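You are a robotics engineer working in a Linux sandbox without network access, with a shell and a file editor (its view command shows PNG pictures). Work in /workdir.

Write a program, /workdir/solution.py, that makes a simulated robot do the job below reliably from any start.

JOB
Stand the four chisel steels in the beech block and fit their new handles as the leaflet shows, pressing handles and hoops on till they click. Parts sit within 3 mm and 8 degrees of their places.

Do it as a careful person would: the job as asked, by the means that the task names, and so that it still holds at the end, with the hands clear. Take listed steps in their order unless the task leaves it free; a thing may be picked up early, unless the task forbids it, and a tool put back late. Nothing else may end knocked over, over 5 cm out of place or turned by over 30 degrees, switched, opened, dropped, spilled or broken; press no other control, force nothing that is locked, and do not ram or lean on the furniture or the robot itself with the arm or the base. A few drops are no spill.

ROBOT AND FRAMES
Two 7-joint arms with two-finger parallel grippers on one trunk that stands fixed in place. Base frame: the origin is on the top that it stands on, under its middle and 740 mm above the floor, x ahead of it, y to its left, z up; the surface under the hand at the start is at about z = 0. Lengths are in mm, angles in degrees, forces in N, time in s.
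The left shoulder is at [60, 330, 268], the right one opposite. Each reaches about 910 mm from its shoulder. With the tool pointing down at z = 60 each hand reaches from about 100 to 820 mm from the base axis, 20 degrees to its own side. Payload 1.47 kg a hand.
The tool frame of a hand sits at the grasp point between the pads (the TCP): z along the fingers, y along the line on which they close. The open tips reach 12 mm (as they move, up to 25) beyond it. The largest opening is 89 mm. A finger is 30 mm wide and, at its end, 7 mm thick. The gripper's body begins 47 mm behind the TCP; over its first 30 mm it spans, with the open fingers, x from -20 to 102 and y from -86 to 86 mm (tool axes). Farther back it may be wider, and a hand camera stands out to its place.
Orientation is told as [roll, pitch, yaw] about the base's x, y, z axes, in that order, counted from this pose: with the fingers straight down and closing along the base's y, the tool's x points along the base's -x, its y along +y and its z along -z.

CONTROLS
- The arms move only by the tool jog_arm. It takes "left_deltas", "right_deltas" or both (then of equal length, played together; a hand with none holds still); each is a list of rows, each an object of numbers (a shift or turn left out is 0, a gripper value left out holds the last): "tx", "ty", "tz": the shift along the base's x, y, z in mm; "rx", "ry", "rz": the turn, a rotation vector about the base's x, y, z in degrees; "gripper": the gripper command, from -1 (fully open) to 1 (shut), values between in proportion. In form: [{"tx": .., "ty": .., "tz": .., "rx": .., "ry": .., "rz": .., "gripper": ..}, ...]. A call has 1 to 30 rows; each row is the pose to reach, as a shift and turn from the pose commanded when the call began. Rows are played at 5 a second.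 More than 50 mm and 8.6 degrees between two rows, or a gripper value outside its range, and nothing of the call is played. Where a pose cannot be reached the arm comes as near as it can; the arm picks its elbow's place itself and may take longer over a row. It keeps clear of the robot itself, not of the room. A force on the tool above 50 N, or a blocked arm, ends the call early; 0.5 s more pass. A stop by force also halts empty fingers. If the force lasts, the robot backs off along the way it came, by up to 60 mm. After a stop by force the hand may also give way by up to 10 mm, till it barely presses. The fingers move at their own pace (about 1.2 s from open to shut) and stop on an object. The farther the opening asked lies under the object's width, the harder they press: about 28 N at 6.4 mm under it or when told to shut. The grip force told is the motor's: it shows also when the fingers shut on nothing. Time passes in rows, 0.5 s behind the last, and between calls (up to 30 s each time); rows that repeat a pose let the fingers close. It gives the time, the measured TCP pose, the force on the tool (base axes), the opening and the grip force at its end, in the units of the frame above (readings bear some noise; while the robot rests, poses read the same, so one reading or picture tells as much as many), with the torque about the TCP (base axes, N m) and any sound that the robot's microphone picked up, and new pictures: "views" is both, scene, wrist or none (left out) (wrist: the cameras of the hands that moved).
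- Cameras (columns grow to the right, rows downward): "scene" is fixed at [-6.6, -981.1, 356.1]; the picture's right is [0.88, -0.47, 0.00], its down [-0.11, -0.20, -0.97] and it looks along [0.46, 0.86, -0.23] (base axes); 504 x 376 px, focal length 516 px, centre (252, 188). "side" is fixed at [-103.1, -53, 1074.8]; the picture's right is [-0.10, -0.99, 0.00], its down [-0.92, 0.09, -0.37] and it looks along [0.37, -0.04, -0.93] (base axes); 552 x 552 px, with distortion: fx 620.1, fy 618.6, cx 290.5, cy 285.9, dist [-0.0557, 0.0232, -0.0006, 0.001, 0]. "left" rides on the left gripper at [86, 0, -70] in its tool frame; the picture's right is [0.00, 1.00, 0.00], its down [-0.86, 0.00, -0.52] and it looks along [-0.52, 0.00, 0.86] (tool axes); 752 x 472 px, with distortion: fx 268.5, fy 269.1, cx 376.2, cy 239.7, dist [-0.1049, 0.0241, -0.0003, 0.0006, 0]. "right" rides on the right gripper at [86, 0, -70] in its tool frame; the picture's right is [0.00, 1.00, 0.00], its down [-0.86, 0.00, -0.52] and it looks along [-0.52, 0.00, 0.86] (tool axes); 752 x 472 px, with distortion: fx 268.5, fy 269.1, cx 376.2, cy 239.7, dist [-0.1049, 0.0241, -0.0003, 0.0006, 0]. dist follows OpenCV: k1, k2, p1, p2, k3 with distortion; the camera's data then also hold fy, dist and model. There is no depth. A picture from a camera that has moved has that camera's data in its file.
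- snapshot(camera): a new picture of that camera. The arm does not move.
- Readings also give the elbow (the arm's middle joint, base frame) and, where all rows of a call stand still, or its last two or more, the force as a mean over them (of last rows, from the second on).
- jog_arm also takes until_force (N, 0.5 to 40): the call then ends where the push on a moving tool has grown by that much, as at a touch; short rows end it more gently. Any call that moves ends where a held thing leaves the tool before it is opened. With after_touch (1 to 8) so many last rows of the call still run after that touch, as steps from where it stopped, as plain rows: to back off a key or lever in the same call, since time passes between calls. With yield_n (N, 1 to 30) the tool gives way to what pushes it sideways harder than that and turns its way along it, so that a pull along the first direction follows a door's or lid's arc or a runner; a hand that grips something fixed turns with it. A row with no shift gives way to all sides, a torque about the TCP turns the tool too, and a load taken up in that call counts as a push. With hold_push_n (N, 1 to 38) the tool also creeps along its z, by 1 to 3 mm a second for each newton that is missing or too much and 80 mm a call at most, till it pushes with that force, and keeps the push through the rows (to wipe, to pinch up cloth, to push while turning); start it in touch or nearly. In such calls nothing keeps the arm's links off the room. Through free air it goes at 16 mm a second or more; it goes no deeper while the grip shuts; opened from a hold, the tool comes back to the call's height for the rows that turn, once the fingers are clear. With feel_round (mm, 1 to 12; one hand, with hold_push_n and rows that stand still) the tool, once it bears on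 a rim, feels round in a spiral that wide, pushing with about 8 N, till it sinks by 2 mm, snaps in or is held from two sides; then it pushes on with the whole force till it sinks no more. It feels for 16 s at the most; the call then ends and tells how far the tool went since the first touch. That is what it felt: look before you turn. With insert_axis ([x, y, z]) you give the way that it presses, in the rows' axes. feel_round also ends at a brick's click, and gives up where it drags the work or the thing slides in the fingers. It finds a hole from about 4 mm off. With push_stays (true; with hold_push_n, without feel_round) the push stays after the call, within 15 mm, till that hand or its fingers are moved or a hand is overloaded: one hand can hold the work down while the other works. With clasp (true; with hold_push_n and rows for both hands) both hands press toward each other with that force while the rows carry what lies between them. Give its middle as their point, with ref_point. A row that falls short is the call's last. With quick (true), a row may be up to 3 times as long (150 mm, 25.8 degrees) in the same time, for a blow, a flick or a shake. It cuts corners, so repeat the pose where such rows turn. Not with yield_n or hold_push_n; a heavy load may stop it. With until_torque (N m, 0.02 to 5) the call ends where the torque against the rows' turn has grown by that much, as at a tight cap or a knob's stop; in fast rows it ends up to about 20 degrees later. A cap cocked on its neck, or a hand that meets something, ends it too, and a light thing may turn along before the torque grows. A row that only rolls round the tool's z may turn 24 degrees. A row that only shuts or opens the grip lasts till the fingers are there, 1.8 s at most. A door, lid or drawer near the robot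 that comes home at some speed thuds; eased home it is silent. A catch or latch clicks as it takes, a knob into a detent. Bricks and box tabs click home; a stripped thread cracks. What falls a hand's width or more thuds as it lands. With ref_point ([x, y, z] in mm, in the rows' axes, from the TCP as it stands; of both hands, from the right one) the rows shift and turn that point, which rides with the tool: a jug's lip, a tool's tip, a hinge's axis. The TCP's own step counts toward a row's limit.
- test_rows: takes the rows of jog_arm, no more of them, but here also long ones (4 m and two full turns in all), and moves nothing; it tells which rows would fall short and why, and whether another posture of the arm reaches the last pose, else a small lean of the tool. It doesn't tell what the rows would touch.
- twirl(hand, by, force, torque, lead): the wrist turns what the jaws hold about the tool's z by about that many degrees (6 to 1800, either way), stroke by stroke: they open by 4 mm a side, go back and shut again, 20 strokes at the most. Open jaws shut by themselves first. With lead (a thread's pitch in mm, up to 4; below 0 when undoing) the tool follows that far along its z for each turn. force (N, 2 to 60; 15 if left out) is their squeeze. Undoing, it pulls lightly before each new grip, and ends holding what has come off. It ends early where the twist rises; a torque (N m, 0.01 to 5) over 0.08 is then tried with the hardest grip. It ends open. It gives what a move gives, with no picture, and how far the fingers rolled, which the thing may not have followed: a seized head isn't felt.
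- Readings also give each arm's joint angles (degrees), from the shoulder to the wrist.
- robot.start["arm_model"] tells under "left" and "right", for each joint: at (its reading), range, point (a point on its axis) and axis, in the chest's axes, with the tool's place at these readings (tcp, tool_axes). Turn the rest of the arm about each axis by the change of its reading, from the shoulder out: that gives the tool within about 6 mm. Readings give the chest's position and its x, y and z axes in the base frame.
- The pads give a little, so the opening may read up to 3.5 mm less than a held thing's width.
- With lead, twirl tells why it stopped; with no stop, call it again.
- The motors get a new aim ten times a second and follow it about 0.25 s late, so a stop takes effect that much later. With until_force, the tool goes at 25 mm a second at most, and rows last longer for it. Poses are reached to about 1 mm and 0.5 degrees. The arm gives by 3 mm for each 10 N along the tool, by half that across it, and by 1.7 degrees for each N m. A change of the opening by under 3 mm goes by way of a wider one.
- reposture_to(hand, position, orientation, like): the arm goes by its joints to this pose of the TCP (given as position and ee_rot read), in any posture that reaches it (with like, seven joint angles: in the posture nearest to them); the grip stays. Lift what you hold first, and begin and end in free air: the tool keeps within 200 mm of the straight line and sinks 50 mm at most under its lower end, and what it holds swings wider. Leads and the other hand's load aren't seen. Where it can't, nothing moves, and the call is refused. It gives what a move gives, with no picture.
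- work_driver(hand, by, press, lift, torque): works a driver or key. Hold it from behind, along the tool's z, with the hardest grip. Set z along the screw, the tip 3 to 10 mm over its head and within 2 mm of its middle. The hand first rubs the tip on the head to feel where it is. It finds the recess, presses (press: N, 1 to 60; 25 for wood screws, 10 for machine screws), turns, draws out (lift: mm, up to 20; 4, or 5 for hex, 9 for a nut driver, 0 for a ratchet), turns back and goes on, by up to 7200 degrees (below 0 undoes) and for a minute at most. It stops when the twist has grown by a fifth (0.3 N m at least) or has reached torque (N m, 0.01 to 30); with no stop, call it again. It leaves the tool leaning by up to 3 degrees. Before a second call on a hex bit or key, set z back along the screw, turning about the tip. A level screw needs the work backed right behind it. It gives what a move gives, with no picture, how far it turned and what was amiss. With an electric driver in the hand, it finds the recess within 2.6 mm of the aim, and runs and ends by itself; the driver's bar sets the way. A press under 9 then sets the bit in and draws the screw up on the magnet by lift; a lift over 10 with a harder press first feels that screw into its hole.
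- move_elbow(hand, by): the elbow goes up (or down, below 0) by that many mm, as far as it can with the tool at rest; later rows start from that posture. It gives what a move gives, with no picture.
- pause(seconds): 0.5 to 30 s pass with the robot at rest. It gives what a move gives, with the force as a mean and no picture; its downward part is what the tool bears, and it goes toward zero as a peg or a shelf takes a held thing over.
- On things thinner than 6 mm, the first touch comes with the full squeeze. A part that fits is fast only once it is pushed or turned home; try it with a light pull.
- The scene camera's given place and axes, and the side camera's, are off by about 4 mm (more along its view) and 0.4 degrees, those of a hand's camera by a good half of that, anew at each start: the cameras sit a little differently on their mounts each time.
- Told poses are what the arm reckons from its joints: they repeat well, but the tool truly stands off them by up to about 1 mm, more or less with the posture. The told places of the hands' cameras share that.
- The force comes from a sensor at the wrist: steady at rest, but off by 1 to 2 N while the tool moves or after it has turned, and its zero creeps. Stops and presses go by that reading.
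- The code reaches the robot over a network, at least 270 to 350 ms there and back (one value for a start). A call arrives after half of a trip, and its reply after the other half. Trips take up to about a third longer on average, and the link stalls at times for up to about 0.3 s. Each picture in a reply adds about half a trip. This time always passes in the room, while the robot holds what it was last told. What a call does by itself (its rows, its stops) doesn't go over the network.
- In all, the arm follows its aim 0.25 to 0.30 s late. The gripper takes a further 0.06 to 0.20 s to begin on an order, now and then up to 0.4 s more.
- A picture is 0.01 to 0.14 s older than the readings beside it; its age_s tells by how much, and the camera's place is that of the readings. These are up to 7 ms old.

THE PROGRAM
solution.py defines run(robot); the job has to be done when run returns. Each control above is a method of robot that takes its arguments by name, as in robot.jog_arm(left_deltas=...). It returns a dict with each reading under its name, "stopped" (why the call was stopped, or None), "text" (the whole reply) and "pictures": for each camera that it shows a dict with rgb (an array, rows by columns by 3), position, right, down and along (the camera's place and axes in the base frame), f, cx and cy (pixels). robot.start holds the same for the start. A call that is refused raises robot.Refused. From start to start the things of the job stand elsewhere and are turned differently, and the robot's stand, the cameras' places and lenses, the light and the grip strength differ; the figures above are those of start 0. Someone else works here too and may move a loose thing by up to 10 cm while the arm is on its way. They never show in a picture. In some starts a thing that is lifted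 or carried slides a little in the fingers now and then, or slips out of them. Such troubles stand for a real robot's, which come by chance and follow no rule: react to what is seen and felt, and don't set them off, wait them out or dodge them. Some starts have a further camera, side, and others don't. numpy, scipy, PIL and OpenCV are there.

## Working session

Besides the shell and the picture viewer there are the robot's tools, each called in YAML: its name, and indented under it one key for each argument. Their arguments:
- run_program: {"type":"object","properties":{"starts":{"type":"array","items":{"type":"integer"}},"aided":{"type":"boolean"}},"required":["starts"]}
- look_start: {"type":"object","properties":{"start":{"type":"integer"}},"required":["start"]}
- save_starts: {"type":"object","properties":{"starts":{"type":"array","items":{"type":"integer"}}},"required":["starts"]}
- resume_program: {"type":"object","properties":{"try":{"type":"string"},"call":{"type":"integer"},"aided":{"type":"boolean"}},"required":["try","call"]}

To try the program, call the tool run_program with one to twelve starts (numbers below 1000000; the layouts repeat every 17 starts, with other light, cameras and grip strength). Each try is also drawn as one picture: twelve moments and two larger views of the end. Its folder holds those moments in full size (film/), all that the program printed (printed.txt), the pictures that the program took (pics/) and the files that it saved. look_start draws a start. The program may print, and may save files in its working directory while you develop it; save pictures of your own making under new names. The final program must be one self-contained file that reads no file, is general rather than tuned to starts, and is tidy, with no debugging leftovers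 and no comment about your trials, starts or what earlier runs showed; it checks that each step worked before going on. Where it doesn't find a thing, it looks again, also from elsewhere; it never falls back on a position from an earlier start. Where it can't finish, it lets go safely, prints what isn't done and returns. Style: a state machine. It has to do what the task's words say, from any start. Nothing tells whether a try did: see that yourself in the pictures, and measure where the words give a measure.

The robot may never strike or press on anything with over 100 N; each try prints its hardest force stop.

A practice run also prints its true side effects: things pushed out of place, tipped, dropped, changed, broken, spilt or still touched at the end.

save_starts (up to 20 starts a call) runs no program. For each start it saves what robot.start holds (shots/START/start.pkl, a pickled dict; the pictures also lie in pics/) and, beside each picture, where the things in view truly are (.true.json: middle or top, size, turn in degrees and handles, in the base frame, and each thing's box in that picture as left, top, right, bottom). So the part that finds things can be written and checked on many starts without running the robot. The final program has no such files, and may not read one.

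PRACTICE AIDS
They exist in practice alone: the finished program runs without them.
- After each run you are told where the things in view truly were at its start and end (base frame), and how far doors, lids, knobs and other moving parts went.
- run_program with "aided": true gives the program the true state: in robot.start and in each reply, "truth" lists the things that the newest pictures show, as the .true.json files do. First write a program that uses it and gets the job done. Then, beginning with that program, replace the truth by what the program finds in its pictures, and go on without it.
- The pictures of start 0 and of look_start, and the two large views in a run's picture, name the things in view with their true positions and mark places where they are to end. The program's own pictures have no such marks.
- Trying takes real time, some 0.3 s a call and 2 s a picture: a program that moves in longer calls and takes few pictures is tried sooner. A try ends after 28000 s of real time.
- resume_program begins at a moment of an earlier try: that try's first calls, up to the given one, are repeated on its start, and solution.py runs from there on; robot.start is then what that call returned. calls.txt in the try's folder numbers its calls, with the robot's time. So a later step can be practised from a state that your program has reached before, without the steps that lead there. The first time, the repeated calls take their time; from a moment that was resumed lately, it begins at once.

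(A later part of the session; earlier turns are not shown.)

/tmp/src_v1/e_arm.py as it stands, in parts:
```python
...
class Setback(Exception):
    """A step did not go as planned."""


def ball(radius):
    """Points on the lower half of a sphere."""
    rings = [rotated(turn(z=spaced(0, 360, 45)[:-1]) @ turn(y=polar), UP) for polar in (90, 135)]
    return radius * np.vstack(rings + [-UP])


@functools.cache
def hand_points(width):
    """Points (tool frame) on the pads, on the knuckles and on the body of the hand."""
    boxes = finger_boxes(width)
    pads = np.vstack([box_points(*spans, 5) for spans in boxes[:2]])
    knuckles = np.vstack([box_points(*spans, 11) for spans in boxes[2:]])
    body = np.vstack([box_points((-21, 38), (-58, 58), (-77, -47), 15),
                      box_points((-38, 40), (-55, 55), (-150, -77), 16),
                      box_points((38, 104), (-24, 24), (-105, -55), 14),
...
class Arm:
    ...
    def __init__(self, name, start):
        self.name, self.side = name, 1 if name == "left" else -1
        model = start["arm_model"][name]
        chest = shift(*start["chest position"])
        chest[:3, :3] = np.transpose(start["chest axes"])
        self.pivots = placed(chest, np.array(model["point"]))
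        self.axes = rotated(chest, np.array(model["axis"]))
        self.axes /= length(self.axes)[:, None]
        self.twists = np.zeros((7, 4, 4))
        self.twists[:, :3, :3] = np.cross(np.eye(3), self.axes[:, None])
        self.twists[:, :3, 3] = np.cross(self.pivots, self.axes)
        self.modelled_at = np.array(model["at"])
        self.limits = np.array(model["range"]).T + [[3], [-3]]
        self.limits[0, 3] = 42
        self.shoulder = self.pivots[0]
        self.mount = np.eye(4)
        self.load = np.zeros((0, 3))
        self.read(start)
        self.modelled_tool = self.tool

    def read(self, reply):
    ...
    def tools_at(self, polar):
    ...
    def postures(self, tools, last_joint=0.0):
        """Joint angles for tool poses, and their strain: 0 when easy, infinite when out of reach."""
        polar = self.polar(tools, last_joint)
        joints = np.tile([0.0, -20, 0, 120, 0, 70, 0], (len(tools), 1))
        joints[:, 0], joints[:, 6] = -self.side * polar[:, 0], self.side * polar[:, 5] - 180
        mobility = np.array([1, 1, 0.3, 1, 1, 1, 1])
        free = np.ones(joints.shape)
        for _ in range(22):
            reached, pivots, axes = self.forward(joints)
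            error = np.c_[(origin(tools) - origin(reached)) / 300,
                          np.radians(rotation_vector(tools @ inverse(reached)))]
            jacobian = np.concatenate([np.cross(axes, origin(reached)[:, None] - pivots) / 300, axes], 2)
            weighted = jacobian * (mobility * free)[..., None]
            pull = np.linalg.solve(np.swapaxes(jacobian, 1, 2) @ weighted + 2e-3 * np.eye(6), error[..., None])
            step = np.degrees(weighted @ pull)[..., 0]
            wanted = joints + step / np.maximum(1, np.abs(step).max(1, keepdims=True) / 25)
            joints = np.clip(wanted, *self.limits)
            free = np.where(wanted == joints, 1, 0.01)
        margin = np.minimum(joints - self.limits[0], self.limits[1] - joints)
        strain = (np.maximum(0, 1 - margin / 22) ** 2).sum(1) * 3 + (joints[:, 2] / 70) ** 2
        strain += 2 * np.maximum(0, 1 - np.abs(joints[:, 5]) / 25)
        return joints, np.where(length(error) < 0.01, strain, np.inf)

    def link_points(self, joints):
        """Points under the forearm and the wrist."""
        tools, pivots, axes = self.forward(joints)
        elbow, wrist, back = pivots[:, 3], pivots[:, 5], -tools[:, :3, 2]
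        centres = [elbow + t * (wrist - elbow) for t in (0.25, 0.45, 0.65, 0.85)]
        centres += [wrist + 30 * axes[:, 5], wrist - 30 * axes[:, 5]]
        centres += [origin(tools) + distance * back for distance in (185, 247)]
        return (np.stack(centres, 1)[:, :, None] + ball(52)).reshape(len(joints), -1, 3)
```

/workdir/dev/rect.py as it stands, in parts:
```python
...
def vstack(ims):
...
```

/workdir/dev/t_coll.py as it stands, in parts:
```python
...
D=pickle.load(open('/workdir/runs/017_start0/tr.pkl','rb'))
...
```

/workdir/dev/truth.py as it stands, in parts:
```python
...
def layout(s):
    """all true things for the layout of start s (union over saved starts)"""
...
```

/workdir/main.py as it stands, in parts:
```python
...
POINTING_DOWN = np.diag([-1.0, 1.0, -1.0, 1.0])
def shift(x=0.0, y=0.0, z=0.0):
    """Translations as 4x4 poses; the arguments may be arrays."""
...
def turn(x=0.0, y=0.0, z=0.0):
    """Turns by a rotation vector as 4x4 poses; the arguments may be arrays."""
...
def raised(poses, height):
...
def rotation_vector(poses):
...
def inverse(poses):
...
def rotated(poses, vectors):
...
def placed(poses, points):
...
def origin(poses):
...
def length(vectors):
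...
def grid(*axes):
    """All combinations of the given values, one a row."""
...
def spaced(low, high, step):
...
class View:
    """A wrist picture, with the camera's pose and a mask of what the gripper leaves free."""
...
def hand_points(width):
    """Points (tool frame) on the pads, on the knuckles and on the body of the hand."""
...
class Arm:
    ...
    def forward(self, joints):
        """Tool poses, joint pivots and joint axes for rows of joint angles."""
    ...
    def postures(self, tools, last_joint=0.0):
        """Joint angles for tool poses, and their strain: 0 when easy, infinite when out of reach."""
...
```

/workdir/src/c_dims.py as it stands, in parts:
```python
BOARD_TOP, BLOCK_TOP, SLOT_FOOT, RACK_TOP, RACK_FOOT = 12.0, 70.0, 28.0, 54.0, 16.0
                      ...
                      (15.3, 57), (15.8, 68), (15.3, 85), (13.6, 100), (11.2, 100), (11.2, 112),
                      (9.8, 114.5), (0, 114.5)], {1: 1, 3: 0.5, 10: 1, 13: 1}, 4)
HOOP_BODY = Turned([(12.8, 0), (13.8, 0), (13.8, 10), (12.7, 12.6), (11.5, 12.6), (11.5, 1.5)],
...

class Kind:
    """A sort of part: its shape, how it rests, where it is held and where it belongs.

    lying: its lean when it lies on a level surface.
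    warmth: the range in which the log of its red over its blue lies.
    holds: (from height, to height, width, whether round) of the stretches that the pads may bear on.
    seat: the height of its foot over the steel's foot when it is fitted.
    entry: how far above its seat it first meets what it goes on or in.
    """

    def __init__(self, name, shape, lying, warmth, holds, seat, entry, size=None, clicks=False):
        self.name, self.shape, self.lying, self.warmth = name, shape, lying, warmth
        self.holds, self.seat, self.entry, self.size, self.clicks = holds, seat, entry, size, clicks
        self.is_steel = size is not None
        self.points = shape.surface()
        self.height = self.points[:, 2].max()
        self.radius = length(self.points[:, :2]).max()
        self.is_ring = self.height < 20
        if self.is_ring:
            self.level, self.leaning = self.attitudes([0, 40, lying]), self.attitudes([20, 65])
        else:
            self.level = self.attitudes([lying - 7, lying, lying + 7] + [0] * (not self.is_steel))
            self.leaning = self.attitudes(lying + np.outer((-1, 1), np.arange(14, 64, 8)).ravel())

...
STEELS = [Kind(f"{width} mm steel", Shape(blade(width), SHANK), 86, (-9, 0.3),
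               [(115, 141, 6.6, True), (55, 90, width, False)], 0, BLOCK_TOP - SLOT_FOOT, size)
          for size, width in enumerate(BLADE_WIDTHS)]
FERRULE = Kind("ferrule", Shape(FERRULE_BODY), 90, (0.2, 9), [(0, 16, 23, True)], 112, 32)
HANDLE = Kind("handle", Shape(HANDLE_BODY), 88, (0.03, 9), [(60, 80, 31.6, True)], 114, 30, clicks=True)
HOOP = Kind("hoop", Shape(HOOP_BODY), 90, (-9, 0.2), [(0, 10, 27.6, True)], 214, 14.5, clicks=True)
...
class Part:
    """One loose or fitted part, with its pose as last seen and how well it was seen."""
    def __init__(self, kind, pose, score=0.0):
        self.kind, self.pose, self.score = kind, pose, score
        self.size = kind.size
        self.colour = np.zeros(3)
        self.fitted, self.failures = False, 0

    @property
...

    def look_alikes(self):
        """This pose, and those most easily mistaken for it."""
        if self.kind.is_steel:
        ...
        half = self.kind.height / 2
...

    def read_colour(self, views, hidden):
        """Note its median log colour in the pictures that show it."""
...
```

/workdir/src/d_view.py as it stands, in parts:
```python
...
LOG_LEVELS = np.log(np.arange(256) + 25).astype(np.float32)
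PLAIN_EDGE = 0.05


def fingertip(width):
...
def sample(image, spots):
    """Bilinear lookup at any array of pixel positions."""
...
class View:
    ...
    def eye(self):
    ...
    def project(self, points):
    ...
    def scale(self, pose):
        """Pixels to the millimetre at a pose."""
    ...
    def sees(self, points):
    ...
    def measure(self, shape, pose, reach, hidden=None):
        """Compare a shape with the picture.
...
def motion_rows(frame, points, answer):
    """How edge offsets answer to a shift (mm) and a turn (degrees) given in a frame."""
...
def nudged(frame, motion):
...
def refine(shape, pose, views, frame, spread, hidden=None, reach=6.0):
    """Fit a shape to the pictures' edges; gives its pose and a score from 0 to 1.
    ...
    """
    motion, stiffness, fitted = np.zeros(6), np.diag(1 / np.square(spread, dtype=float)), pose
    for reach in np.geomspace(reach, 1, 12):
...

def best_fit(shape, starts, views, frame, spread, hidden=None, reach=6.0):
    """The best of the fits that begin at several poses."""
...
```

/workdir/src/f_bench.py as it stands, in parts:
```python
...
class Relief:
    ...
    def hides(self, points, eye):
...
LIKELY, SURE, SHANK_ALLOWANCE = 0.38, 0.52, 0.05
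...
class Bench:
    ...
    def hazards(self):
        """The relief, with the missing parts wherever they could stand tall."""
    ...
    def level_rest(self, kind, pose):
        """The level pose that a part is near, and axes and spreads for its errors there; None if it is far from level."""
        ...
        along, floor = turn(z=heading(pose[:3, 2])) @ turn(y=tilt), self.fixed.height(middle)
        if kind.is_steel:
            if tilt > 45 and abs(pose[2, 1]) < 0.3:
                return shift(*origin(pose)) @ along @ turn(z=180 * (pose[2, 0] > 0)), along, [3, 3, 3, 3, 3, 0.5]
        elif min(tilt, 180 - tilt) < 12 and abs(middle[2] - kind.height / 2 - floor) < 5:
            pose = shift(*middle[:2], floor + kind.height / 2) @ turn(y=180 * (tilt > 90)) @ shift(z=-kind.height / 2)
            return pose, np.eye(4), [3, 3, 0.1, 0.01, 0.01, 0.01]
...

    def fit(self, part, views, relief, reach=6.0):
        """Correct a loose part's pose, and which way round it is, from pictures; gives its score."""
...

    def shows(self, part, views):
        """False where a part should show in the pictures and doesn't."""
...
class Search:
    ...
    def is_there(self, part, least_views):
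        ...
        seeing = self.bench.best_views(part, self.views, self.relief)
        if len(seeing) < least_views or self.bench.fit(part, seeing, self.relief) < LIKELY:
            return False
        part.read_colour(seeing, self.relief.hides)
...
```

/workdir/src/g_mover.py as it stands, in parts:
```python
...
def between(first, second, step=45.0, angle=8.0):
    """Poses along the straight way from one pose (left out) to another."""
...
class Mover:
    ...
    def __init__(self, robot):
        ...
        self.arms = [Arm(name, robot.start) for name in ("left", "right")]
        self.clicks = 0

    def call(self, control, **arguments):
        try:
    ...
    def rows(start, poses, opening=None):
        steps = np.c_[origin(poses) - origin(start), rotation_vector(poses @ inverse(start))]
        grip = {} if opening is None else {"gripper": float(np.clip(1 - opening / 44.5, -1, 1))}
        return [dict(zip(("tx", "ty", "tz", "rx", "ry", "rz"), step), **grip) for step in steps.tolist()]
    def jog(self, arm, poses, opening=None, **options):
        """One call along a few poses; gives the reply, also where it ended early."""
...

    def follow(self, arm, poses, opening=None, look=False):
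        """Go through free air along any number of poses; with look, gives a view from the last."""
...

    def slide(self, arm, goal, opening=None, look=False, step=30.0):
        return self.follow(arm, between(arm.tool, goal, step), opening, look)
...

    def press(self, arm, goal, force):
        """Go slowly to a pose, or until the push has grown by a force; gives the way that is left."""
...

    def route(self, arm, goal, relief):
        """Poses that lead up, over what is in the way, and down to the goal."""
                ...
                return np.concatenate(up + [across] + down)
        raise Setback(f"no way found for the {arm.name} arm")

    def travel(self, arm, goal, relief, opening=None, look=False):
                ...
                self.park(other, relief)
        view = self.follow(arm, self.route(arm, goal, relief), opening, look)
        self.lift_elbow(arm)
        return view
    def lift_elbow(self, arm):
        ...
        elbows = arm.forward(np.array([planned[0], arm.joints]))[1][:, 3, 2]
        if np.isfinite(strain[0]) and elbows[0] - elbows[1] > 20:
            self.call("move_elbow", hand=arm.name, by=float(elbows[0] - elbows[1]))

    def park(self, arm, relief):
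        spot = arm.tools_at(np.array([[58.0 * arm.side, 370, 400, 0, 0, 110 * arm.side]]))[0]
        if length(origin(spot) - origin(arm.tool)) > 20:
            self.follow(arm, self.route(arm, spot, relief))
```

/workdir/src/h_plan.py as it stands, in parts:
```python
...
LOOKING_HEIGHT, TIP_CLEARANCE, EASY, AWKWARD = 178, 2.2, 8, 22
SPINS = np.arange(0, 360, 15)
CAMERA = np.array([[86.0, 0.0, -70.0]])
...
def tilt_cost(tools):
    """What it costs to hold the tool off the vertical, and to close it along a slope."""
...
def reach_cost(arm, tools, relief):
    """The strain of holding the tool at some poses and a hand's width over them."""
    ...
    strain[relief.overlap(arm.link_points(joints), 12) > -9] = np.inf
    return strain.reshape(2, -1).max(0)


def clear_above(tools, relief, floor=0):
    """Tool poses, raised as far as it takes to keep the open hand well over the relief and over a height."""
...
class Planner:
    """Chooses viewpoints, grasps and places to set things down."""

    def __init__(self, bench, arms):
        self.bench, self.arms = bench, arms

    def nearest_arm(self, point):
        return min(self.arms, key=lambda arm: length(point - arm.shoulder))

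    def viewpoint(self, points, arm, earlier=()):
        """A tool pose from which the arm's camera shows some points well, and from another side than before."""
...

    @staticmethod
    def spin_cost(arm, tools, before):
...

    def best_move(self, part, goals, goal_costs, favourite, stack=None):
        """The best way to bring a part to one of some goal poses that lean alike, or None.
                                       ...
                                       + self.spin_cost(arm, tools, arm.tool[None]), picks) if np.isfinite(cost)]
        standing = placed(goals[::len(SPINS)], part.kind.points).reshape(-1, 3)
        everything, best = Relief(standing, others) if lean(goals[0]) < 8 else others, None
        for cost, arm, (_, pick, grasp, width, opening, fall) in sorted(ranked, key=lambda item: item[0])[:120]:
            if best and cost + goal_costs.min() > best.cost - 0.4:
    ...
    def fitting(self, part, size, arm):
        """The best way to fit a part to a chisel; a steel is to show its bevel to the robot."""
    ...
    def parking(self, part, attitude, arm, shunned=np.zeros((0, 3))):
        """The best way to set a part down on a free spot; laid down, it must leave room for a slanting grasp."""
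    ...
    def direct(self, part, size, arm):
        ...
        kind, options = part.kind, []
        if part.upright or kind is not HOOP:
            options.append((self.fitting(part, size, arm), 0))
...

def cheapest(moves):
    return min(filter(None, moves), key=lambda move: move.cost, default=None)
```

View /tmp/m.png

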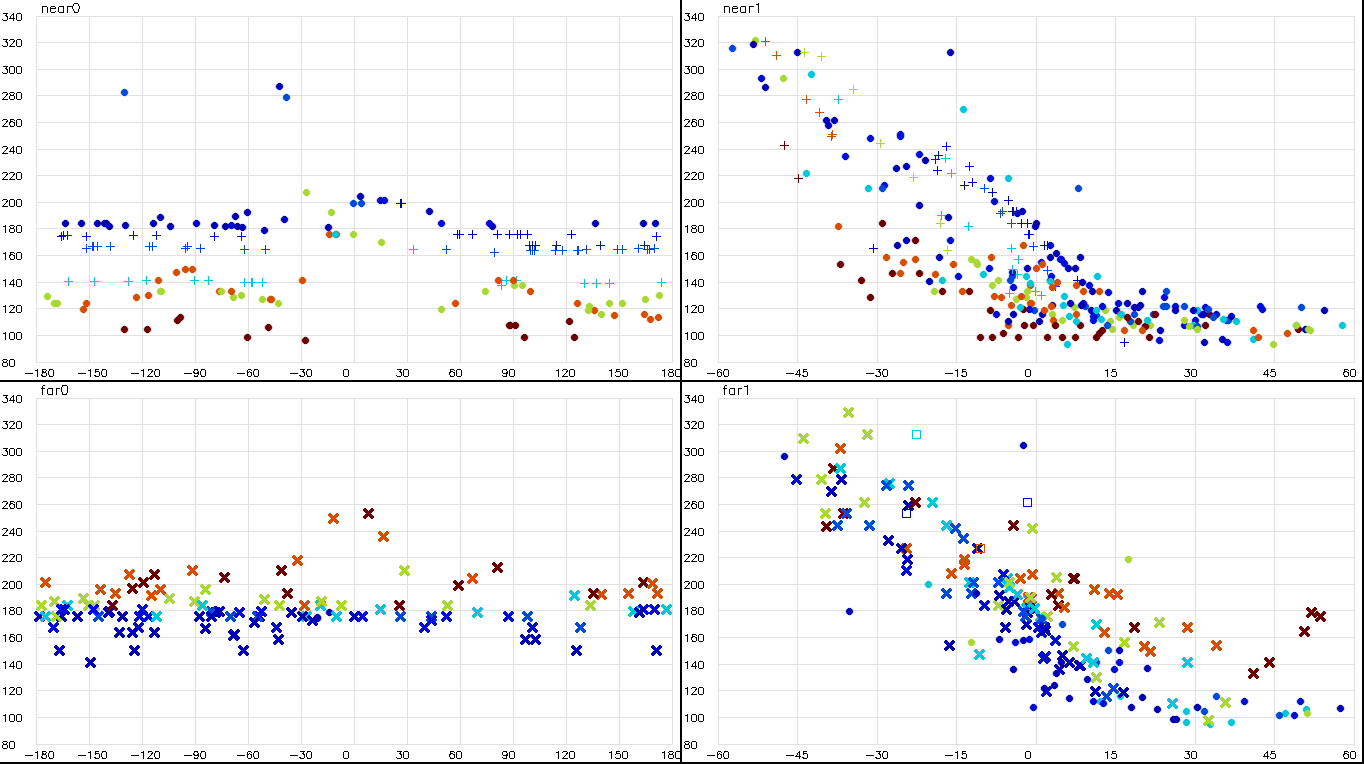

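```bash
cd /workdir/dev; cat > t_coll2.py <<'E'
from t_coll import *
jl=D[0][4]
def seg(p,a,b):
    t=np.clip(((p-a)@(b-a))/((b-a)@(b-a)),0,1); return length(p-a-t[...,None]*(b-a))
_,pv,ax=L.forward(jl[None]); print(pv[0].round(0))
def spheres(T):
    J,s=R.postures(T,0); tools,p,a=R.forward(J); el,wr=p[:,3],p[:,5]
    C=[el+t*(wr-el) for t in(.25,.45,.65,.85)]+[wr+30*a[:,5],wr,wr-30*a[:,5]]
    C+=list(np.moveaxis(placed(T,np.array([[0,0,-247],[0,0,-185],[0,0,-125],[0,0,-85],[0,35,-55],[0,-35,-55],[75,0,-80],[0,20,-5],[0,-20,-5.]])),1,0))
    return np.stack(C,1),s,J
names='f25 f45 f65 f85 w+ w w- b247 b185 b125 b85 k+ k- cam t+ t-'.split()
for m in('near','far'):
    base=np.array([60,330 if m=='far' else -330,0.])
    ok=np.concatenate([P[-3:] for mm,why,T,P in rows if mm==m]); C,s,J=spheres(ok); d=seg(C,base,base+267*UP)
    print(m,'passing: finite strain %.2f'%np.isfinite(s).mean(),'J4 min',np.percentile(J[:,3],[0,5,50]),'J2',np.percentile(J[:,1],[0,5,50]))
    for q in(0,1,5): print(q,dict(zip(names,np.percentile(d,q,axis=0).round().astype(int).tolist())))
    rad=np.percentile(d,1,axis=0)
    for w in('body','arm','joint'):
        Bd=np.array([T for mm,why,T,P in rows if mm==m and why==w])
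        if not len(Bd): continue
        C,s,J=spheres(Bd); e=seg(C,base,base+267*UP)-rad
        print('  ',w,len(Bd),'finite %.2f'%np.isfinite(s).mean(),'clear pct',np.percentile(e.min(1),[5,25,50,75,90,97]).round(),collections.Counter(names[i] for i in e.argmin(1)).most_common(8))
E
python3 t_coll2.py
```

```text
[[ 60. 330. 268.]
 [ 60. 330. 268.]
 [186. 361. 531.]
 [193. 412. 521.]
 [322. 714. 647.]
 [322. 714. 647.]
 [345. 787. 550.]]
near passing: finite strain 0.54 J4 min [138.37 154.1  178.  ] J2 [-113.   -104.8   -55.85]
0 {'f25': 190, 'f45': 139, 'f65': 109, 'f85': 96, 'w+': 62, 'w': 72, 'w-': 76, 'b247': 106, 'b185': 123, 'b125': 117, 'b85': 116, 'k+': 88, 'k-': 88, 'cam': 86, 't+': 81, 't-': 81}
1 {'f25': 216, 'f45': 165, 'f65': 132, 'f85': 117, 'w+': 120, 'w': 136, 'w-': 121, 'b247': 125, 'b185': 139, 'b125': 127, 'b85': 124, 'k+': 99, 'k-': 99, 'cam': 98, 't+': 92, 't-': 93}
5 {'f25': 221, 'f45': 168, 'f65': 132, 'f85': 129, 'w+': 123, 'w': 150, 'w-': 123, 'b247': 162, 'b185': 148, 'b125': 136, 'b85': 132, 'k+': 107, 'k-': 108, 'cam': 109, 't+': 105, 't-': 107}
   body 341 finite 0.67 clear pct [-10.  -2.   1.   5.  12.  17.] [('f65', 88), ('t+', 40), ('t-', 38), ('k-', 36), ('cam', 31), ('k+', 29), ('f25', 22), ('b85', 18)]
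   joint 127 finite 0.03 clear pct [-3.  1.  1.  1.  1.  1.] [('f65', 99), ('f25', 19), ('w-', 5), ('b185', 3), ('t+', 1)]
far passing: finite strain 0.99 J4 min [ 42.    64.08 107.55] J2 [-27.03  -3.53  27.29]
0 {'f25': 286, 'f45': 227, 'f65': 175, 'f85': 137, 'w+': 94, 'w': 123, 'w-': 144, 'b247': 111, 'b185': 114, 'b125': 126, 'b85': 120, 'k+': 107, 'k-': 97, 'cam': 89, 't+': 95, 't-': 86}
1 {'f25': 325, 'f45': 265, 'f65': 208, 'f85': 166, 'w+': 124, 'w': 149, 'w-': 172, 'b247': 126, 'b185': 150, 'b125': 144, 'b85': 140, 'k+': 116, 'k-': 110, 'cam': 100, 't+': 104, 't-': 100}
5 {'f25': 353, 'f45': 298, 'f65': 247, 'f85': 205, 'w+': 156, 'w': 182, 'w-': 207, 'b247': 159, 'b185': 164, 'b125': 159, 'b85': 150, 'k+': 132, 'k-': 125, 'cam': 113, 't+': 119, 't-': 117}
   body 56 finite 1.00 clear pct [-15.  -7.  -0.   5.   9.  45.] [('cam', 17), ('t+', 12), ('k-', 8), ('t-', 7), ('b85', 6), ('b185', 3), ('k+', 2), ('f25', 1)]
   arm 238 finite 1.00 clear pct [-3. 17. 29. 50. 68. 80.] [('b185', 109), ('cam', 33), ('k-', 28), ('k+', 18), ('b125', 14), ('b85', 12), ('t+', 8), ('t-', 5)]
```

```bash
cd /workdir/dev; cat > t_coll3.py <<'E'
from t_coll2 import *
from scipy.optimize import minimize
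rad=np.array([60,60,60,60,60,60,60,60,75,68,66,42,42,42,35,35.])
base=np.array([60,330,0.]); sh=base+268*UP; a1=ax[0,1]
ok=np.concatenate([P[[-1,-3,-6]] for mm,why,T,P in rows if mm=='far' and len(P)>6]); Cok=spheres(ok)[0]
Bd=np.array([T for mm,why,T,P in rows if mm=='far' and why in('arm','body')]); Cb=spheres(Bd)[0]
def clear(C,x):
    s0,s1,r1,r2,o2=x
    return np.stack([seg(C,base,sh)-70,seg(C,sh+s0*a1,sh+s1*a1)-r1,seg(C,sh+o2*a1,pv[0,2])-r2],-1)-rad[:,None]
def loss(x): return np.abs(clear(Cb,x).min((1,2))).clip(0,40).mean()+np.maximum(0,-clear(Cok,x).min((1,2))).clip(0,40).mean()
for x0 in([-40,40,70,70,0],[-60,0,70,70,-40],[0,60,70,70,40]):
    r=minimize(loss,x0,method='Nelder-Mead',options=dict(initial_simplex=np.vstack([x0,x0+15*np.eye(5)]))); e=clear(Cb,r.x).min((1,2)); print(r.x,r.fun,np.percentile(e,[3,10,25,50,75,90,97]))
for r1 in(90,100,110):
  for r2 in (70,90):
    e=clear(Cb,[0,.1,r1,r2,0]).min((1,2)); print(r1,r2,np.percentile(e,[3,10,25,50,75,90,97]))
print(a1)
E
python3 t_coll3.py | tail -10
```

```text
[-63.83 121.51  41.61  45.08 -72.62] 11.21954370467306 [-22.26 -14.98  -8.54   0.03   7.49  15.74  25.43]
[-63.16  45.03  45.69  44.31 -73.57] 11.219476314729862 [-22.25 -14.98  -8.22   0.03   7.77  15.8   25.74]
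[-86.6  322.8   30.43  45.08 -72.62] 11.219543704816305 [-22.26 -14.98  -8.54   0.03   7.49  15.74  25.43]
90 70 [-21.61 -13.19  -4.14   9.4   21.54  35.08  49.37]
90 90 [-35.44 -21.94 -10.59   4.55  18.63  25.59  40.89]
100 70 [-27.14 -14.71  -8.16   2.57  13.    28.53  40.38]
100 90 [-35.8  -23.08 -11.76   0.59  10.79  22.18  33.63]
110 70 [-34.56 -22.15 -12.27  -4.91   4.16  20.3   33.48]
110 90 [-40.88 -28.54 -15.05  -6.06   2.25  15.08  29.37]
[-0.24  0.97  0.  ]
```

```bash
cd /workdir/dev; python3 - <<'E'
from truth import layout
for s in range(17):
    L=layout(s)
    print(s,' '.join('%s(%d,%d,%d t%d)'%(t['name'].split()[-1][:3],*t['centre'],t['tilt']) for t in L if t['tilt']>=5 and 'chisel' not in t['name']), '| near base:',' '.join('%s(%d,%d)'%(t['name'].split()[-1][:3],*t['centre'][:2]) for t in L if ((t['centre'][0]-60)**2+(abs(t['centre'][1])-330)**2)**.5<200))
E
```

```text
0 han(158,-248,15 t88) hoo(523,-434,14 t40) | near base: fer(166,217) han(158,-248)
1  | near base: hoo(90,-209) hoo(172,219)
2 han(458,-448,15 t87) hoo(523,-326,14 t42) hoo(208,-340,14 t43) | near base: hoo(208,-340)
3 fer(526,243,14 t39) hoo(398,-429,6 t180) | near base: fer(217,329)
4 hoo(252,-397,14 t43) | near base: fer(235,259) han(220,-319)
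5 fer(271,305,12 t90) han(157,-128,15 t89) | near base: hoo(249,-366) hoo(152,-225) hoo(181,-311)
6 hoo(182,-341,6 t180) | near base: han(171,-171) hoo(182,-341)
7 fer(525,162,13 t45) hoo(208,-309,14 t43) | near base: fer(156,203) hoo(208,-309)
8 hoo(216,-348,14 t39) | near base: fer(201,386) hoo(84,-210) hoo(216,-348)
9  | near base: fer(163,367) hoo(125,211)
10 fer(530,298,11 t90) | near base: hoo(117,-199)
11  | near base: hoo(202,-343) ste(220,314)
12 hoo(204,29,13 t33) | near base: fer(169,424) han(161,-179)
13 fer(205,118,14 t42) han(175,82,19 t98) hoo(223,-293,14 t40) | near base: fer(185,388) hoo(223,-293)
14 fer(268,251,13 t38) | near base: hoo(25,-441)
15 han(573,-501,15 t88) | near base: fer(166,225) fer(201,285) han(220,-233)
16 han(43,-96,15 t88) han(205,-323,27 t88) hoo(158,2,14 t46) | near base: fer(248,324) han(205,-323)
```

```bash
cd /workdir; cp -r src /tmp/src_v2; python3 - <<'E'
import re
def sub(fn,a,b,n=1):
    s=open(fn).read(); assert s.count(a)>=1,(fn,a); assert n==0 or s.count(a)==n,(fn,a,s.count(a)); open(fn,'w').write(s.replace(a,b))
f='src/e_arm.py'
sub(f,'''    """A step did not go as planned."""

''','''    """A step did not go as planned."""


class OutOfReach(Setback):
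    """An arm can't go where it was meant to."""


# Balls round the hand (centre in the tool's frame, radius), with the room that the robot keeps from itself.
HAND_BALLS = np.array([(0, 0, -247, 62), (0, 0, -185, 76), (0, 0, -125, 64), (0, 0, -85, 61), (75, 0, -80, 36),
                       (0, 35, -55, 37), (0, -35, -55, 37), (0, 20, -5, 30), (0, -20, -5, 30)], float)


def distance_to_rod(points, foot, head):
    share = np.clip((points - foot) @ (head - foot) / length(head - foot) ** 2, 0, 1)
    return length(points - foot - share[..., None] * (head - foot))

''')
sub(f,'''        self.read(start)
        self.modelled_tool = self.tool
''','''        self.shunned = []
        self.read(start)
        self.modelled_tool = self.tool
        self.column = (self.shoulder * (1, 1, 0), self.shoulder, 60)
        self.obstacles = [self.column]
        self.parked = self.tools_at(np.array([[62.0 * self.side, 500, 400, 0, 0, 110 * self.side]]))[0]
        self.parked_joints = self.postures(self.parked[None])[0][0]

    def parked_rods(self):
        """Its column and its upper arm when it is parked, each as foot, head and radius."""
        _, (pivots,), (axes,) = self.forward(self.parked_joints[None])
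        return [self.column] + [(self.shoulder + aside * axes[1], pivots[2], 50) for aside in (-72, 72)]
''')
sub(f,'''        strain += 2 * np.maximum(0, 1 - np.abs(joints[:, 5]) / 25)
        return joints, np.where(length(error) < 0.01, strain, np.inf)
''','''        strain += 2 * np.maximum(0, 1 - np.abs(joints[:, 5]) / 25)
        room = self.room(tools, pivots[:, 5], axes[:, 5])
        strain += 9 * np.maximum(0, 1 - room / 28) ** 2
        return joints, np.where((length(error) < 0.01) & (room > 0), strain, np.inf)

    def room(self, tools, wrists, wrist_axes):
        """How far the hand and the wrist keep from the arm's own column and from the other, parked arm."""
        centres = np.concatenate([placed(tools, HAND_BALLS[:, :3]),
                                  wrists[:, None] + wrist_axes[:, None] * [[-30], [30]]], 1)
        radii = np.r_[HAND_BALLS[:, 3], 58, 58]
        return np.min([distance_to_rod(centres, foot, head) - radii - radius
                       for foot, head, radius in self.obstacles], axis=(0, 2))

    def reluctance(self, tools):
        """A cost for tool poses that are like some which have led to trouble."""
        cost = np.zeros(len(tools))
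        for pose in self.shunned:
            near = length((origin(tools) - origin(pose))[:, :2]) < 45
            cost += 14 * near * np.maximum(0, 1 - length(rotation_vector(tools @ inverse(pose))) / 50)
        return cost
''')

f='src/g_mover.py'
sub(f,'''        self.clicks = 0

    def call''','''        for arm, other in itertools.permutations(self.arms):
            arm.obstacles += other.parked_rods()
        self.clicks = 0

    def call''')
sub(f,'''        steps = np.c_[origin(poses) - origin(start), rotation_vector(poses @ inverse(start))]
''','''        turns = rotation_vector(poses @ inverse(start))
        for before, vector in zip(turns, turns[1:]):
            if length(vector - before) > 180:
                vector *= 1 - 360 / length(vector)
        steps = np.c_[origin(poses) - origin(start), turns]
''')
s=open(f).read()
a=s.index('    def follow('); b=s.index('    def slide(')
s=s[:a]+'''    def rehearse(self, arm, poses):
        """Make sure, without moving, that an arm can follow some poses; else the last one is shunned."""
        some = poses[np.unique(np.linspace(len(poses) - 1, 0, 30).astype(int))]
        try:
            verdict = self.robot.test_rows(**{arm.name + "_deltas": self.rows(arm.tool, some)})["text"]
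        except self.robot.Refused as refusal:
            verdict = f"it would fall short: {refusal}"
        if "fall short" in verdict:
            arm.shunned.append(poses[-1])
            raise OutOfReach(f"the {arm.name} arm can't get there")

    def follow(self, arm, poses, opening=None, look=False):
        """Go through free air along any number of poses; with look, gives a view from the last."""
        poses = np.concatenate([poses, poses[[-1, -1]]])
        for first in range(0, len(poses), 30):
            batch = poses[first:first + 30]
            reply = self.jog(arm, batch, opening, views="wrist" if look and first + 30 >= len(poses) else "none")
            if reply["stopped"]:
                raise Setback(f"the {arm.name} arm was stopped: {reply['stopped']}")
            miss = inverse(batch[-1]) @ arm.tool
            if "out of reach" in reply["text"] and (length(origin(miss)) > 4 or length(rotation_vector(miss)) > 2):
                arm.shunned.append(poses[-1])
                raise OutOfReach(f"the {arm.name} arm fell short of its goal")
        return View(reply["pictures"][arm.name], arm) if look else None

'''+s[b:]
a=s.index('    def press('); b=s.index('    def route(')
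s=s[:a]+'''    def press(self, arm, force, *goals):
        """Go slowly by some poses, or until the push has grown by a force; gives the way left to the last."""
        step = max(2.5, length(origin(goals[-1]) - origin(arm.tool)) / 25)
        poses = np.concatenate([between(*leg, step) for leg in itertools.pairwise((arm.tool, *goals, goals[-1]))])
        self.jog(arm, poses, until_force=force, views="none")
        return length(origin(goals[-1]) - origin(arm.tool))

'''+s[b:]
sub_=('''        raise Setback(f"no way found for the {arm.name} arm")''','''        arm.shunned.append(goal)
        raise OutOfReach(f"no way found for the {arm.name} arm")''')
s=s.replace(*sub_)
s=s.replace('''        view = self.follow(arm, self.route(arm, goal, relief), opening, look)
''','''        way = self.route(arm, goal, relief)
        self.rehearse(arm, way)
        view = self.follow(arm, way, opening, look)
''')
s=s.replace('elbows[0] - elbows[1] > 20','elbows[0] - elbows[1] > 12')
a=s.index('    def park(')
s=s[:a]+'''    def park(self, arm, relief):
        """Bring an arm to its side, in the posture that leaves the other one most room."""
        if length(origin(arm.parked) - origin(arm.tool)) > 20:
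            self.follow(arm, self.route(arm, arm.parked, relief))
            angles = Rotation.from_matrix((arm.parked @ POINTING_DOWN)[:3, :3]).as_euler("xyz", degrees=True)
            self.call("reposture_to", hand=arm.name, position=origin(arm.parked).tolist(),
                      orientation=angles.tolist(), like=arm.parked_joints.tolist())
'''
open(f,'w').write(s)

f='src/h_plan.py'
sub(f,'''    return strain.reshape(2, -1).max(0)
''','''    return strain.reshape(2, -1).max(0) + arm.reluctance(tools)
''')
E
bash dev/build.sh; cat dev/t_plan.py; python3 --version
```

```text
from off import *
def desc(m):
    t=m.goal@m.grasp
    def tl(T): return '%+d'%((180-lean(T))*np.sign(T[2,0]+1e-6))
    z=''
    if m.part.kind.is_steel: z=('T' if m.width<8 else 'B')+('!' if m.fits and m.goal[0,0]<0 else '')
    return '%s%s%.1f[%s>%s%s]'%(z,m.arm.name[0],m.cost,tl(m.pick),tl(t),' n' if m.opening-m.width<10 else '')
for s in map(int,sys.argv[1:]):
    _,V,B=known(s); st=pickle.load(open(f'/workdir/shots/{s%17}/start.pkl','rb'))
    arms=[Arm(n,st) for n in ('left','right')]; P=Planner(B,arms); stacks=B.stacks; out=[]; t0=time.time(); n=0
    for k,p in enumerate([p for p in B.parts if p.kind is HANDLE]): p.size=k
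    for step in range(4):
        todo=[p for p in B.parts if p.kind in [build(k)[step] for k in range(4)]]
        todo.sort(key=lambda p:p.upright if step==2 else not p.upright); out.append('|'); tries=0
        while todo and tries<9:
            tries+=1
            p=todo.pop(0); size=p.size if p.size is not None else ([k for k in range(4) if len(stacks[k])==step]+[3])[0]
            seat=B.block@shift(0,SLOT_Y[size],SLOT_FOOT+p.kind.seat); arm=P.nearest_arm(p.middle); n+=1
            m=P.next_move(p,size,arm)
            if not m: out.append('NONE(%d,%d)'%tuple(p.middle[:2])); todo.append(p); continue
            q=m.part
            if not m.fits:
                out.append(('park' if q is p else 'ASIDE-'+q.kind.name)+desc(m)+'f%d'%(placed(m.goal,q.kind.points)[:,2].min()-12)+'(%d,%d)'%tuple(q.middle[:2])); q.pose=m.goal; q.pose=raised(q.pose,12-q.points[:,2].min()); todo.insert(0,p); continue
            if m.cost>4: out.append(desc(m)+('(%d,%d)'%tuple(p.middle[:2]) if m.cost>6 else ''))
            p.pose=m.goal; p.fitted=True; stacks[size].append(p)
    import resource; print(s%17,resource.getrusage(0).ru_maxrss//1024,'%.0fs'%((time.time()-t0)),*out,flush=True)
Python 3.13.15
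```

```bash
cd /workdir; python3 - <<'E'
def sub(fn,a,b,n=1):
    s=open(fn).read(); assert s.count(a)>=1,(fn,a); assert n==0 or s.count(a)==n,(fn,a,s.count(a)); open(fn,'w').write(s.replace(a,b))
def cut(fn,a,b,new):
    s=open(fn).read(); i=s.index(a); j=s.index(b,i) if b else len(s); open(fn,'w').write(s[:i]+new+s[j:])
# ---- dims
f='src/c_dims.py'
sub(f,'{1: 1, 3: 0.5, 10: 1, 13: 1}','{1: 1, 3: 0.5, 10: 1, 11: 1, 13: 1}')
sub(f,'''class Kind:
''','''def circle(radius, height):
    return placed(turn(z=np.arange(0, 360, 15)), np.array([[radius, 0, height]]))[:, 0]


def bevel_mark(width):
    across, off = grid(spaced(2 - width / 2, width / 2 - 2, 2), (2.5, 4)).T
    return [(np.c_[-2.5 + 0 * off, across, 11 + off], np.c_[-2.5 + off * 5 / 11, across, 11 - off], (-1, 0, 0))]


FERRULE_MARKS = [(circle(10.7, 16), circle(8.5, 16), (0, 0, 1)), (circle(5.4, 0), circle(2.4, 0), (0, 0, -1))]


class Kind:
''')
sub(f,'''    entry: how far above its seat it first meets what it goes on or in.
''','''    entry: how far above its seat it first meets what it goes on or in.
    marks: what tells which way round it is, if its outline doesn't: points on either side of an edge,
        and the way that the face with that edge looks.
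''')
sub(f,'size=None, clicks=False):','size=None, clicks=False, marks=()):')
sub(f,'''        self.is_steel = size is not None
''','''        self.marks, self.is_steel = marks, size is not None
''')
sub(f,'''0, BLOCK_TOP - SLOT_FOOT, size)
''','''0, BLOCK_TOP - SLOT_FOOT, size,
               marks=bevel_mark(width))
''')
sub(f,'112, 32)','112, 32, marks=FERRULE_MARKS)')
sub(f,'''        self.fitted, self.failures = False, 0
''','''        self.fitted, self.failures, self.conviction = False, 0, 0.0
''')
cut(f,'    def look_alikes(','    def read_colour','''    def turned_over(self):
        """The pose that is most easily mistaken for this one."""
        half = self.kind.height / 2
        return self.pose @ (turn(z=180) if self.kind.is_steel else shift(z=half) @ turn(y=180) @ shift(z=-half))

    def telling_faces(self):
        """The ways in which those faces look that tell which way round it is, and that can be seen from above."""
        axis = self.pose[:3, 0 if self.kind.is_steel else 2]
        return [normal for normal in (axis, -axis) if normal[2] > -0.3]

    def merit(self, views, hidden):
        """How well some pictures bear out that it is this way round."""
        total = 0.0 if self.kind.marks else self.score
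        for view, (here, there, normal) in itertools.product(views, self.kind.marks):
            pairs = placed(self.pose, np.array([here, there]))
            sight = view.eye - pairs[0].mean(0)
            facing = rotated(self.pose, np.array(normal)) @ sight / length(sight)
            shown = view.sees(pairs[0]) & ~hidden(pairs[0], view.eye)
            if facing > 0.3 and shown.mean() > 0.5:
                levels = LOG_LEVELS[sample(view.rgb, view.project(pairs[:, shown]))]
                contrast = np.median(np.abs(levels[0] - levels[1]).mean(1))
                total += facing * (140 / length(sight)) ** 2 * (min(contrast, 0.4) - 0.07)
        return total

''')
# ---- view
f='src/d_view.py'
cut(f,'    motion, stiffness, fitted = np.zeros(6), np.diag','def best_fit','''    motion, stiffness, fitted = np.zeros(7), np.diag(np.r_[spread, EDGE_BIAS] ** -2.0), pose
    for reach in np.geomspace(reach, 1, 12):
        found = [view.measure(shape, fitted, max(2, round(reach * view.scale(frame))), hidden) for view in views]
        points, answer, offsets, trust, plain, weights = (np.concatenate(item) for item in zip(*found))
        outward = np.sign(((points - points.sum(0) / max(len(points), 1)) * answer).sum(1))
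        rows = np.c_[motion_rows(frame @ shift(*motion[:3]), points, answer), outward]
        weighted = rows.T * trust
        motion += np.linalg.solve(weighted @ rows + stiffness, weighted @ offsets - stiffness @ motion)
        fitted, motion[6] = nudged(frame, motion[:6]) @ pose, 0
    return fitted, (weights * plain * np.exp(-(offsets / 1.3) ** 2)).sum() / (weights.sum() + 30)


''')
sub(f,'''PLAIN_EDGE = 0.05
''','''PLAIN_EDGE = 0.05
EDGE_BIAS = 0.7  # by how many pixels a whole outline may seem too wide or too narrow
''')
# ---- bench
f='src/f_bench.py'
sub(f,'''        if kind.is_steel:
            if tilt > 45 and''','''        if kind.is_steel:
            foot = self.board[2, 3] + (RACK_FOOT if pose[2, 3] < (RACK_FOOT + SLOT_FOOT) / 2 else SLOT_FOOT)
            if tilt < 8 and abs(pose[2, 3] - foot) < 6:
                return raised(pose, foot - pose[2, 3]), np.eye(4), [3, 3, 0.1, 2, 2, 3]
            if tilt > 45 and''')
cut(f,'    def fit(self, part','        if kind.is_steel:\n            shank','''    def fit(self, part, views, relief, rivals=()):
        """Correct a loose part's pose from pictures, beginning with it and with any rival poses; gives its score."""
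        kind, frame, fits = part.kind, shift(*part.middle), []
        for start in (part.pose, *rivals):
            spread = [4, 4, 4] + [12 if kind.is_ring else 8] * 3
            pose, score = refine(kind.shape, start, views, frame, spread, relief.hides)
            fits.append((score - 0.05, score, pose))
            if len(fits) == 1 and score < LIKELY - 0.15:
                break
            for pose, axes, spread in filter(None, (self.level_rest(kind, start), self.level_rest(kind, pose))):
                pose, score = refine(kind.shape, pose, views, frame @ axes, spread, relief.hides, 3)
                fits.append((score + 0.02, score + 0.02, pose))
        _, part.score, part.pose = max(fits, key=lambda fit: fit[0])
''')
sub(f,'''    def shows(self, part, views):''','''    def orient(self, part, views):
        """Add what close pictures tell of which way round a part is to what is known of that."""
        relief, rival = self.relief([part]), Part(part.kind, part.turned_over())
        self.fit(rival, views, relief)
        part.conviction = part.conviction / 2 + part.merit(views, relief.hides) - rival.merit(views, relief.hides)
        if part.conviction < 0:
            part.pose = rival.pose if rival.score > LIKELY else part.turned_over()
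            part.conviction *= -1

    def shows(self, part, views):''')
sub(f,'''        if len(seeing) < least_views or self.bench.fit(part, seeing, self.relief) < LIKELY:
''','''        rolls = [180, 45, -45, 135, -135] * (not part.upright)
        rivals = [part.pose @ turn(z=roll) for roll in rolls] if part.kind.is_steel else [part.turned_over()]
        if len(seeing) < least_views or self.bench.fit(part, seeing, self.relief, rivals) < LIKELY:
''')
# ---- planner
f='src/h_plan.py'
cut(f,'    def viewpoint(','    @staticmethod','''    def viewpoint(self, points, arm, earlier, face=None):
        """A tool pose from which the arm's camera shows some points well, and from another side than before.

        It is well over the bench, unless it is for a close look at a face that looks some way.
        """
        relief, middle, is_close = self.bench.hazards(), points.mean(0), face is not None
        yaw, pitch, aside = grid(SPINS[::2], (-25, -12, 0, 12, 25), (-50, 0, 40)).T
        tools = shift(*middle) @ turn(z=yaw) @ turn(y=pitch) @ POINTING_DOWN @ shift(-aside, 0, 60 * is_close - 100)
        tools = clear_above(tools, relief, LOOKING_HEIGHT * (not is_close))
        eyes = placed(tools, CAMERA)
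        around = self.bench.relief([part for part in self.bench.parts if length(part.points - middle).min() < 12])
        shown = ~around.hides(points[::len(points) // 30 + 1], eyes)
        x, _, z = (placed(inverse(tools), middle[None]) - CAMERA)[:, 0].T
        distances = length(eyes[:, 0] - middle)
        sights = (eyes[:, 0] - middle) / distances[:, None]
        slant = sights @ face - 0.72 if is_close else sights[:, 2] - 0.85
        cost = (6 * (1 - shown.mean(1)) + distances / (20 if is_close else 60) + (slant / 0.13) ** 2
                + ((np.degrees(np.arctan2(-x, z)) - 28) / 25) ** 2
                + reach_cost(arm, tools, relief) + self.spin_cost(arm, tools, arm.tool[None]))
        for view in earlier:
            likeness = sights @ (view.eye - middle) / length(view.eye - middle)
            cost += (3 if is_close else 12) * np.maximum(0, likeness - 0.7)
        if not np.isfinite(cost.min()):
            raise Setback("no viewpoint is within reach")
        return tools[cost.argmin()]

''')
cut(f,'    def best_move(','        standing = placed','''    def ways_to_hold(self, part, attitude, fitting, favourite):
        """Rows of (cost, arm, a row of picks), the best first; of a part in the hand, only the way it is held."""
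        if self.in_hand:
            _, _, arm, _, grasp, width, opening, _, _ = self.in_hand
            lowest = placed(attitude @ grasp, hand_points(round(width))[0])[:, 2].min()
            fall = max(0, placed(attitude, part.kind.points)[:, 2].min() + TIP_CLEARANCE + 0.1 - lowest) * (not fitting)
            cost = tilt_cost(attitude @ grasp) + fall / 4
            return [(cost, arm, (cost, arm.tool, grasp, width, opening, fall))] * bool(cost < np.inf and fall < 13)
        picks, relief = self.picks(part, attitude, fitting), self.bench.relief([part])
        costs, tools = (np.array([row[item] for row in picks]) for item in (0, 1))
        ways = [(cost, arm, row) for arm in self.arms if picks
                for cost, row in zip(costs + reach_cost(arm, tools, relief) + (arm is not favourite)
                                     + self.spin_cost(arm, tools, arm.tool[None]), picks) if np.isfinite(cost)]
        return sorted(ways, key=lambda way: way[0])

    def best_move(self, part, goals, goal_costs, favourite, stack=None):
        """The best way to bring a part to one of some goal poses that lean alike, or None.

        stack: the parts that it is fitted onto; None where it is only set down.
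        """
        if not np.isfinite(goal_costs).any():
            return None
        fits = stack is not None
        others, beside = self.bench.relief([part]), self.bench.relief([part] + (stack or []))
        ways = self.ways_to_hold(part, goals[0], fits, favourite)
''')
sub(f,'sorted(ranked, key=lambda item: item[0])[:120]','ways[:120]')
sub(f,'''    """Chooses viewpoints, grasps and places to set things down."""

    def __init__(self, bench, arms):
        self.bench, self.arms = bench, arms
''','''    """Chooses viewpoints, grasps and places to set things down.

    in_hand: the move that is under way, when only another goal is looked for.
    """

    def __init__(self, bench, arms, in_hand=None):
        self.bench, self.arms, self.in_hand = bench, arms, in_hand
''')
sub(f,'if part.upright or kind is not HOOP:','if part.upright or not kind.is_ring:')
sub(f,'''

def cheapest(moves):''','''
    def another_goal(self, size, may_fit):
        """The move under way with its goal chosen anew: its seat, a free spot, or else where the part came from."""
        move = self.in_hand
        part, kind = move.part, move.part.kind
        lying = turn(y=kind.lying)
        attitudes = [lying, lying @ turn(z=180)] if kind.is_steel else [np.eye(4), lying, inverse(lying)]
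        return (may_fit and move.fits and self.fitting(part, size, move.arm)
                or cheapest(self.parking(part, attitude, move.arm) for attitude in attitudes)
                or move._replace(goal=part.pose, fits=False))


def cheapest(moves):''')
E
bash dev/build.sh; cd dev; (python3 t_plan.py 34 35 36 37 38 39 40 41 42 > /tmp/p1 2>&1 & python3 t_plan.py 43 44 45 46 47 48 49 50 > /tmp/p2 2>&1; wait); cat /tmp/p1 /tmp/p2 | cut -c1-400
```

```text
0 198 12s | Bl8.6[+42>-44](481,26) | | parkl13.4[-2>-1]f0(156,-246) r6.8[+42>-44](458,-159) | parkr8.8[-25>+15]f0(519,-433)
1 198 10s | Tl8.0[+40>-45](457,86) | | |
2 198 10s | Tl9.4[+33>-45](505,377) | | r6.4[+41>-44](458,-448) | parkr9.1[-11>+30]f-1(523,-325) parkl12.5[+0>-45]f-1(208,-340)
3 198 11s | Tr15.9[-35>+60](248,95) | parkl12.4[+18>-30]f0(525,242) | | r4.3[-15>-14]
4 202 13s | parkBl14.4[+5>+4]f-1(422,187) parkBl12.6[+4>+4]f-1(449,70) Tl12.2[+40>-45](439,-159) | | | parkr9.6[+28>-15]f-1(252,-397)
5 202 16s | parkBr11.8[-3>+4]f0(234,-37) Tr8.5[+40>-44](460,-39) | parkr18.0[+59>-30]f0(270,304) | r9.9[-29>+60](158,-127) | parkl29.2[+60>-30]f-1(249,-366) parkr14.9[+44>-45]f0(460,-239)
6 202 10s | parkTr12.8[+0>+4]f0(216,154) Tl7.8[+40>-45](469,70) | | |
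7 204 10s | Tl15.5[+43>-45 n](503,301) | parkl13.9[+15>-30]f-1(524,162) | | parkl12.3[+0>-45]f-1(207,-308)
8 204 10s | Tl11.1[-32>+60](405,483) | | | parkr10.9[+40>+0]f-1(216,-347)
9 206 11s | Bl8.9[+44>-44](434,218) | r4.6[+0>+0] l8.5[+29>+29](201,119) | |
10 206 14s | parkTl15.0[+4>+4]f0(456,271) Br11.7[+26>-60](239,29) | parkl19.9[+0>+0]f0(529,298) parkl14.8[+44>-45]f0(479,20) | |
11 206 10s | Bl12.0[+42>-44](220,313) | l6.6[+0>+0 n](190,8) | |
12 206 12s | parkBl11.1[+4>+4]f-1(441,235) Tl8.2[+40>-44](459,188) | r5.3[+30>+29] | | parkl9.0[+17>-15]f0(204,27)
13 206 12s | parkBl10.8[-2>-4]f-1(487,28) Tl7.7[+40>-44](460,209) | r4.1[+15>+14] ASIDE-handlel17.2[+7>-1]f-1(175,80) parkr9.2[-12>+30]f-1(205,117) | l6.3[+42>-45](460,119) | parkl9.6[+11>-30]f-1(222,-293)
14 206 12s | parkBl12.5[+0>-4]f0(162,-140) Tl9.7[+40>-44](410,-59) | parkr9.6[-13>+30]f0(268,250) | | r7.0[-30>-29](27,-441)
15 206 10s | parkTl17.2[+20>+3]f0(319,277) Tr7.6[+40>-45](459,-99) | | parkr10.9[+2>+2]f0(571,-501) l7.3[+42>-44](459,-189) |
16 206 12s | parkBl12.1[+4>+4]f0(569,432) Tl8.1[+40>-45](409,49) | | l9.7[+27>-59](204,-323) r14.0[-31>+59](42,-96) | parkl11.1[+1>-45]f-1(158,1) r4.5[+15>+14]
```

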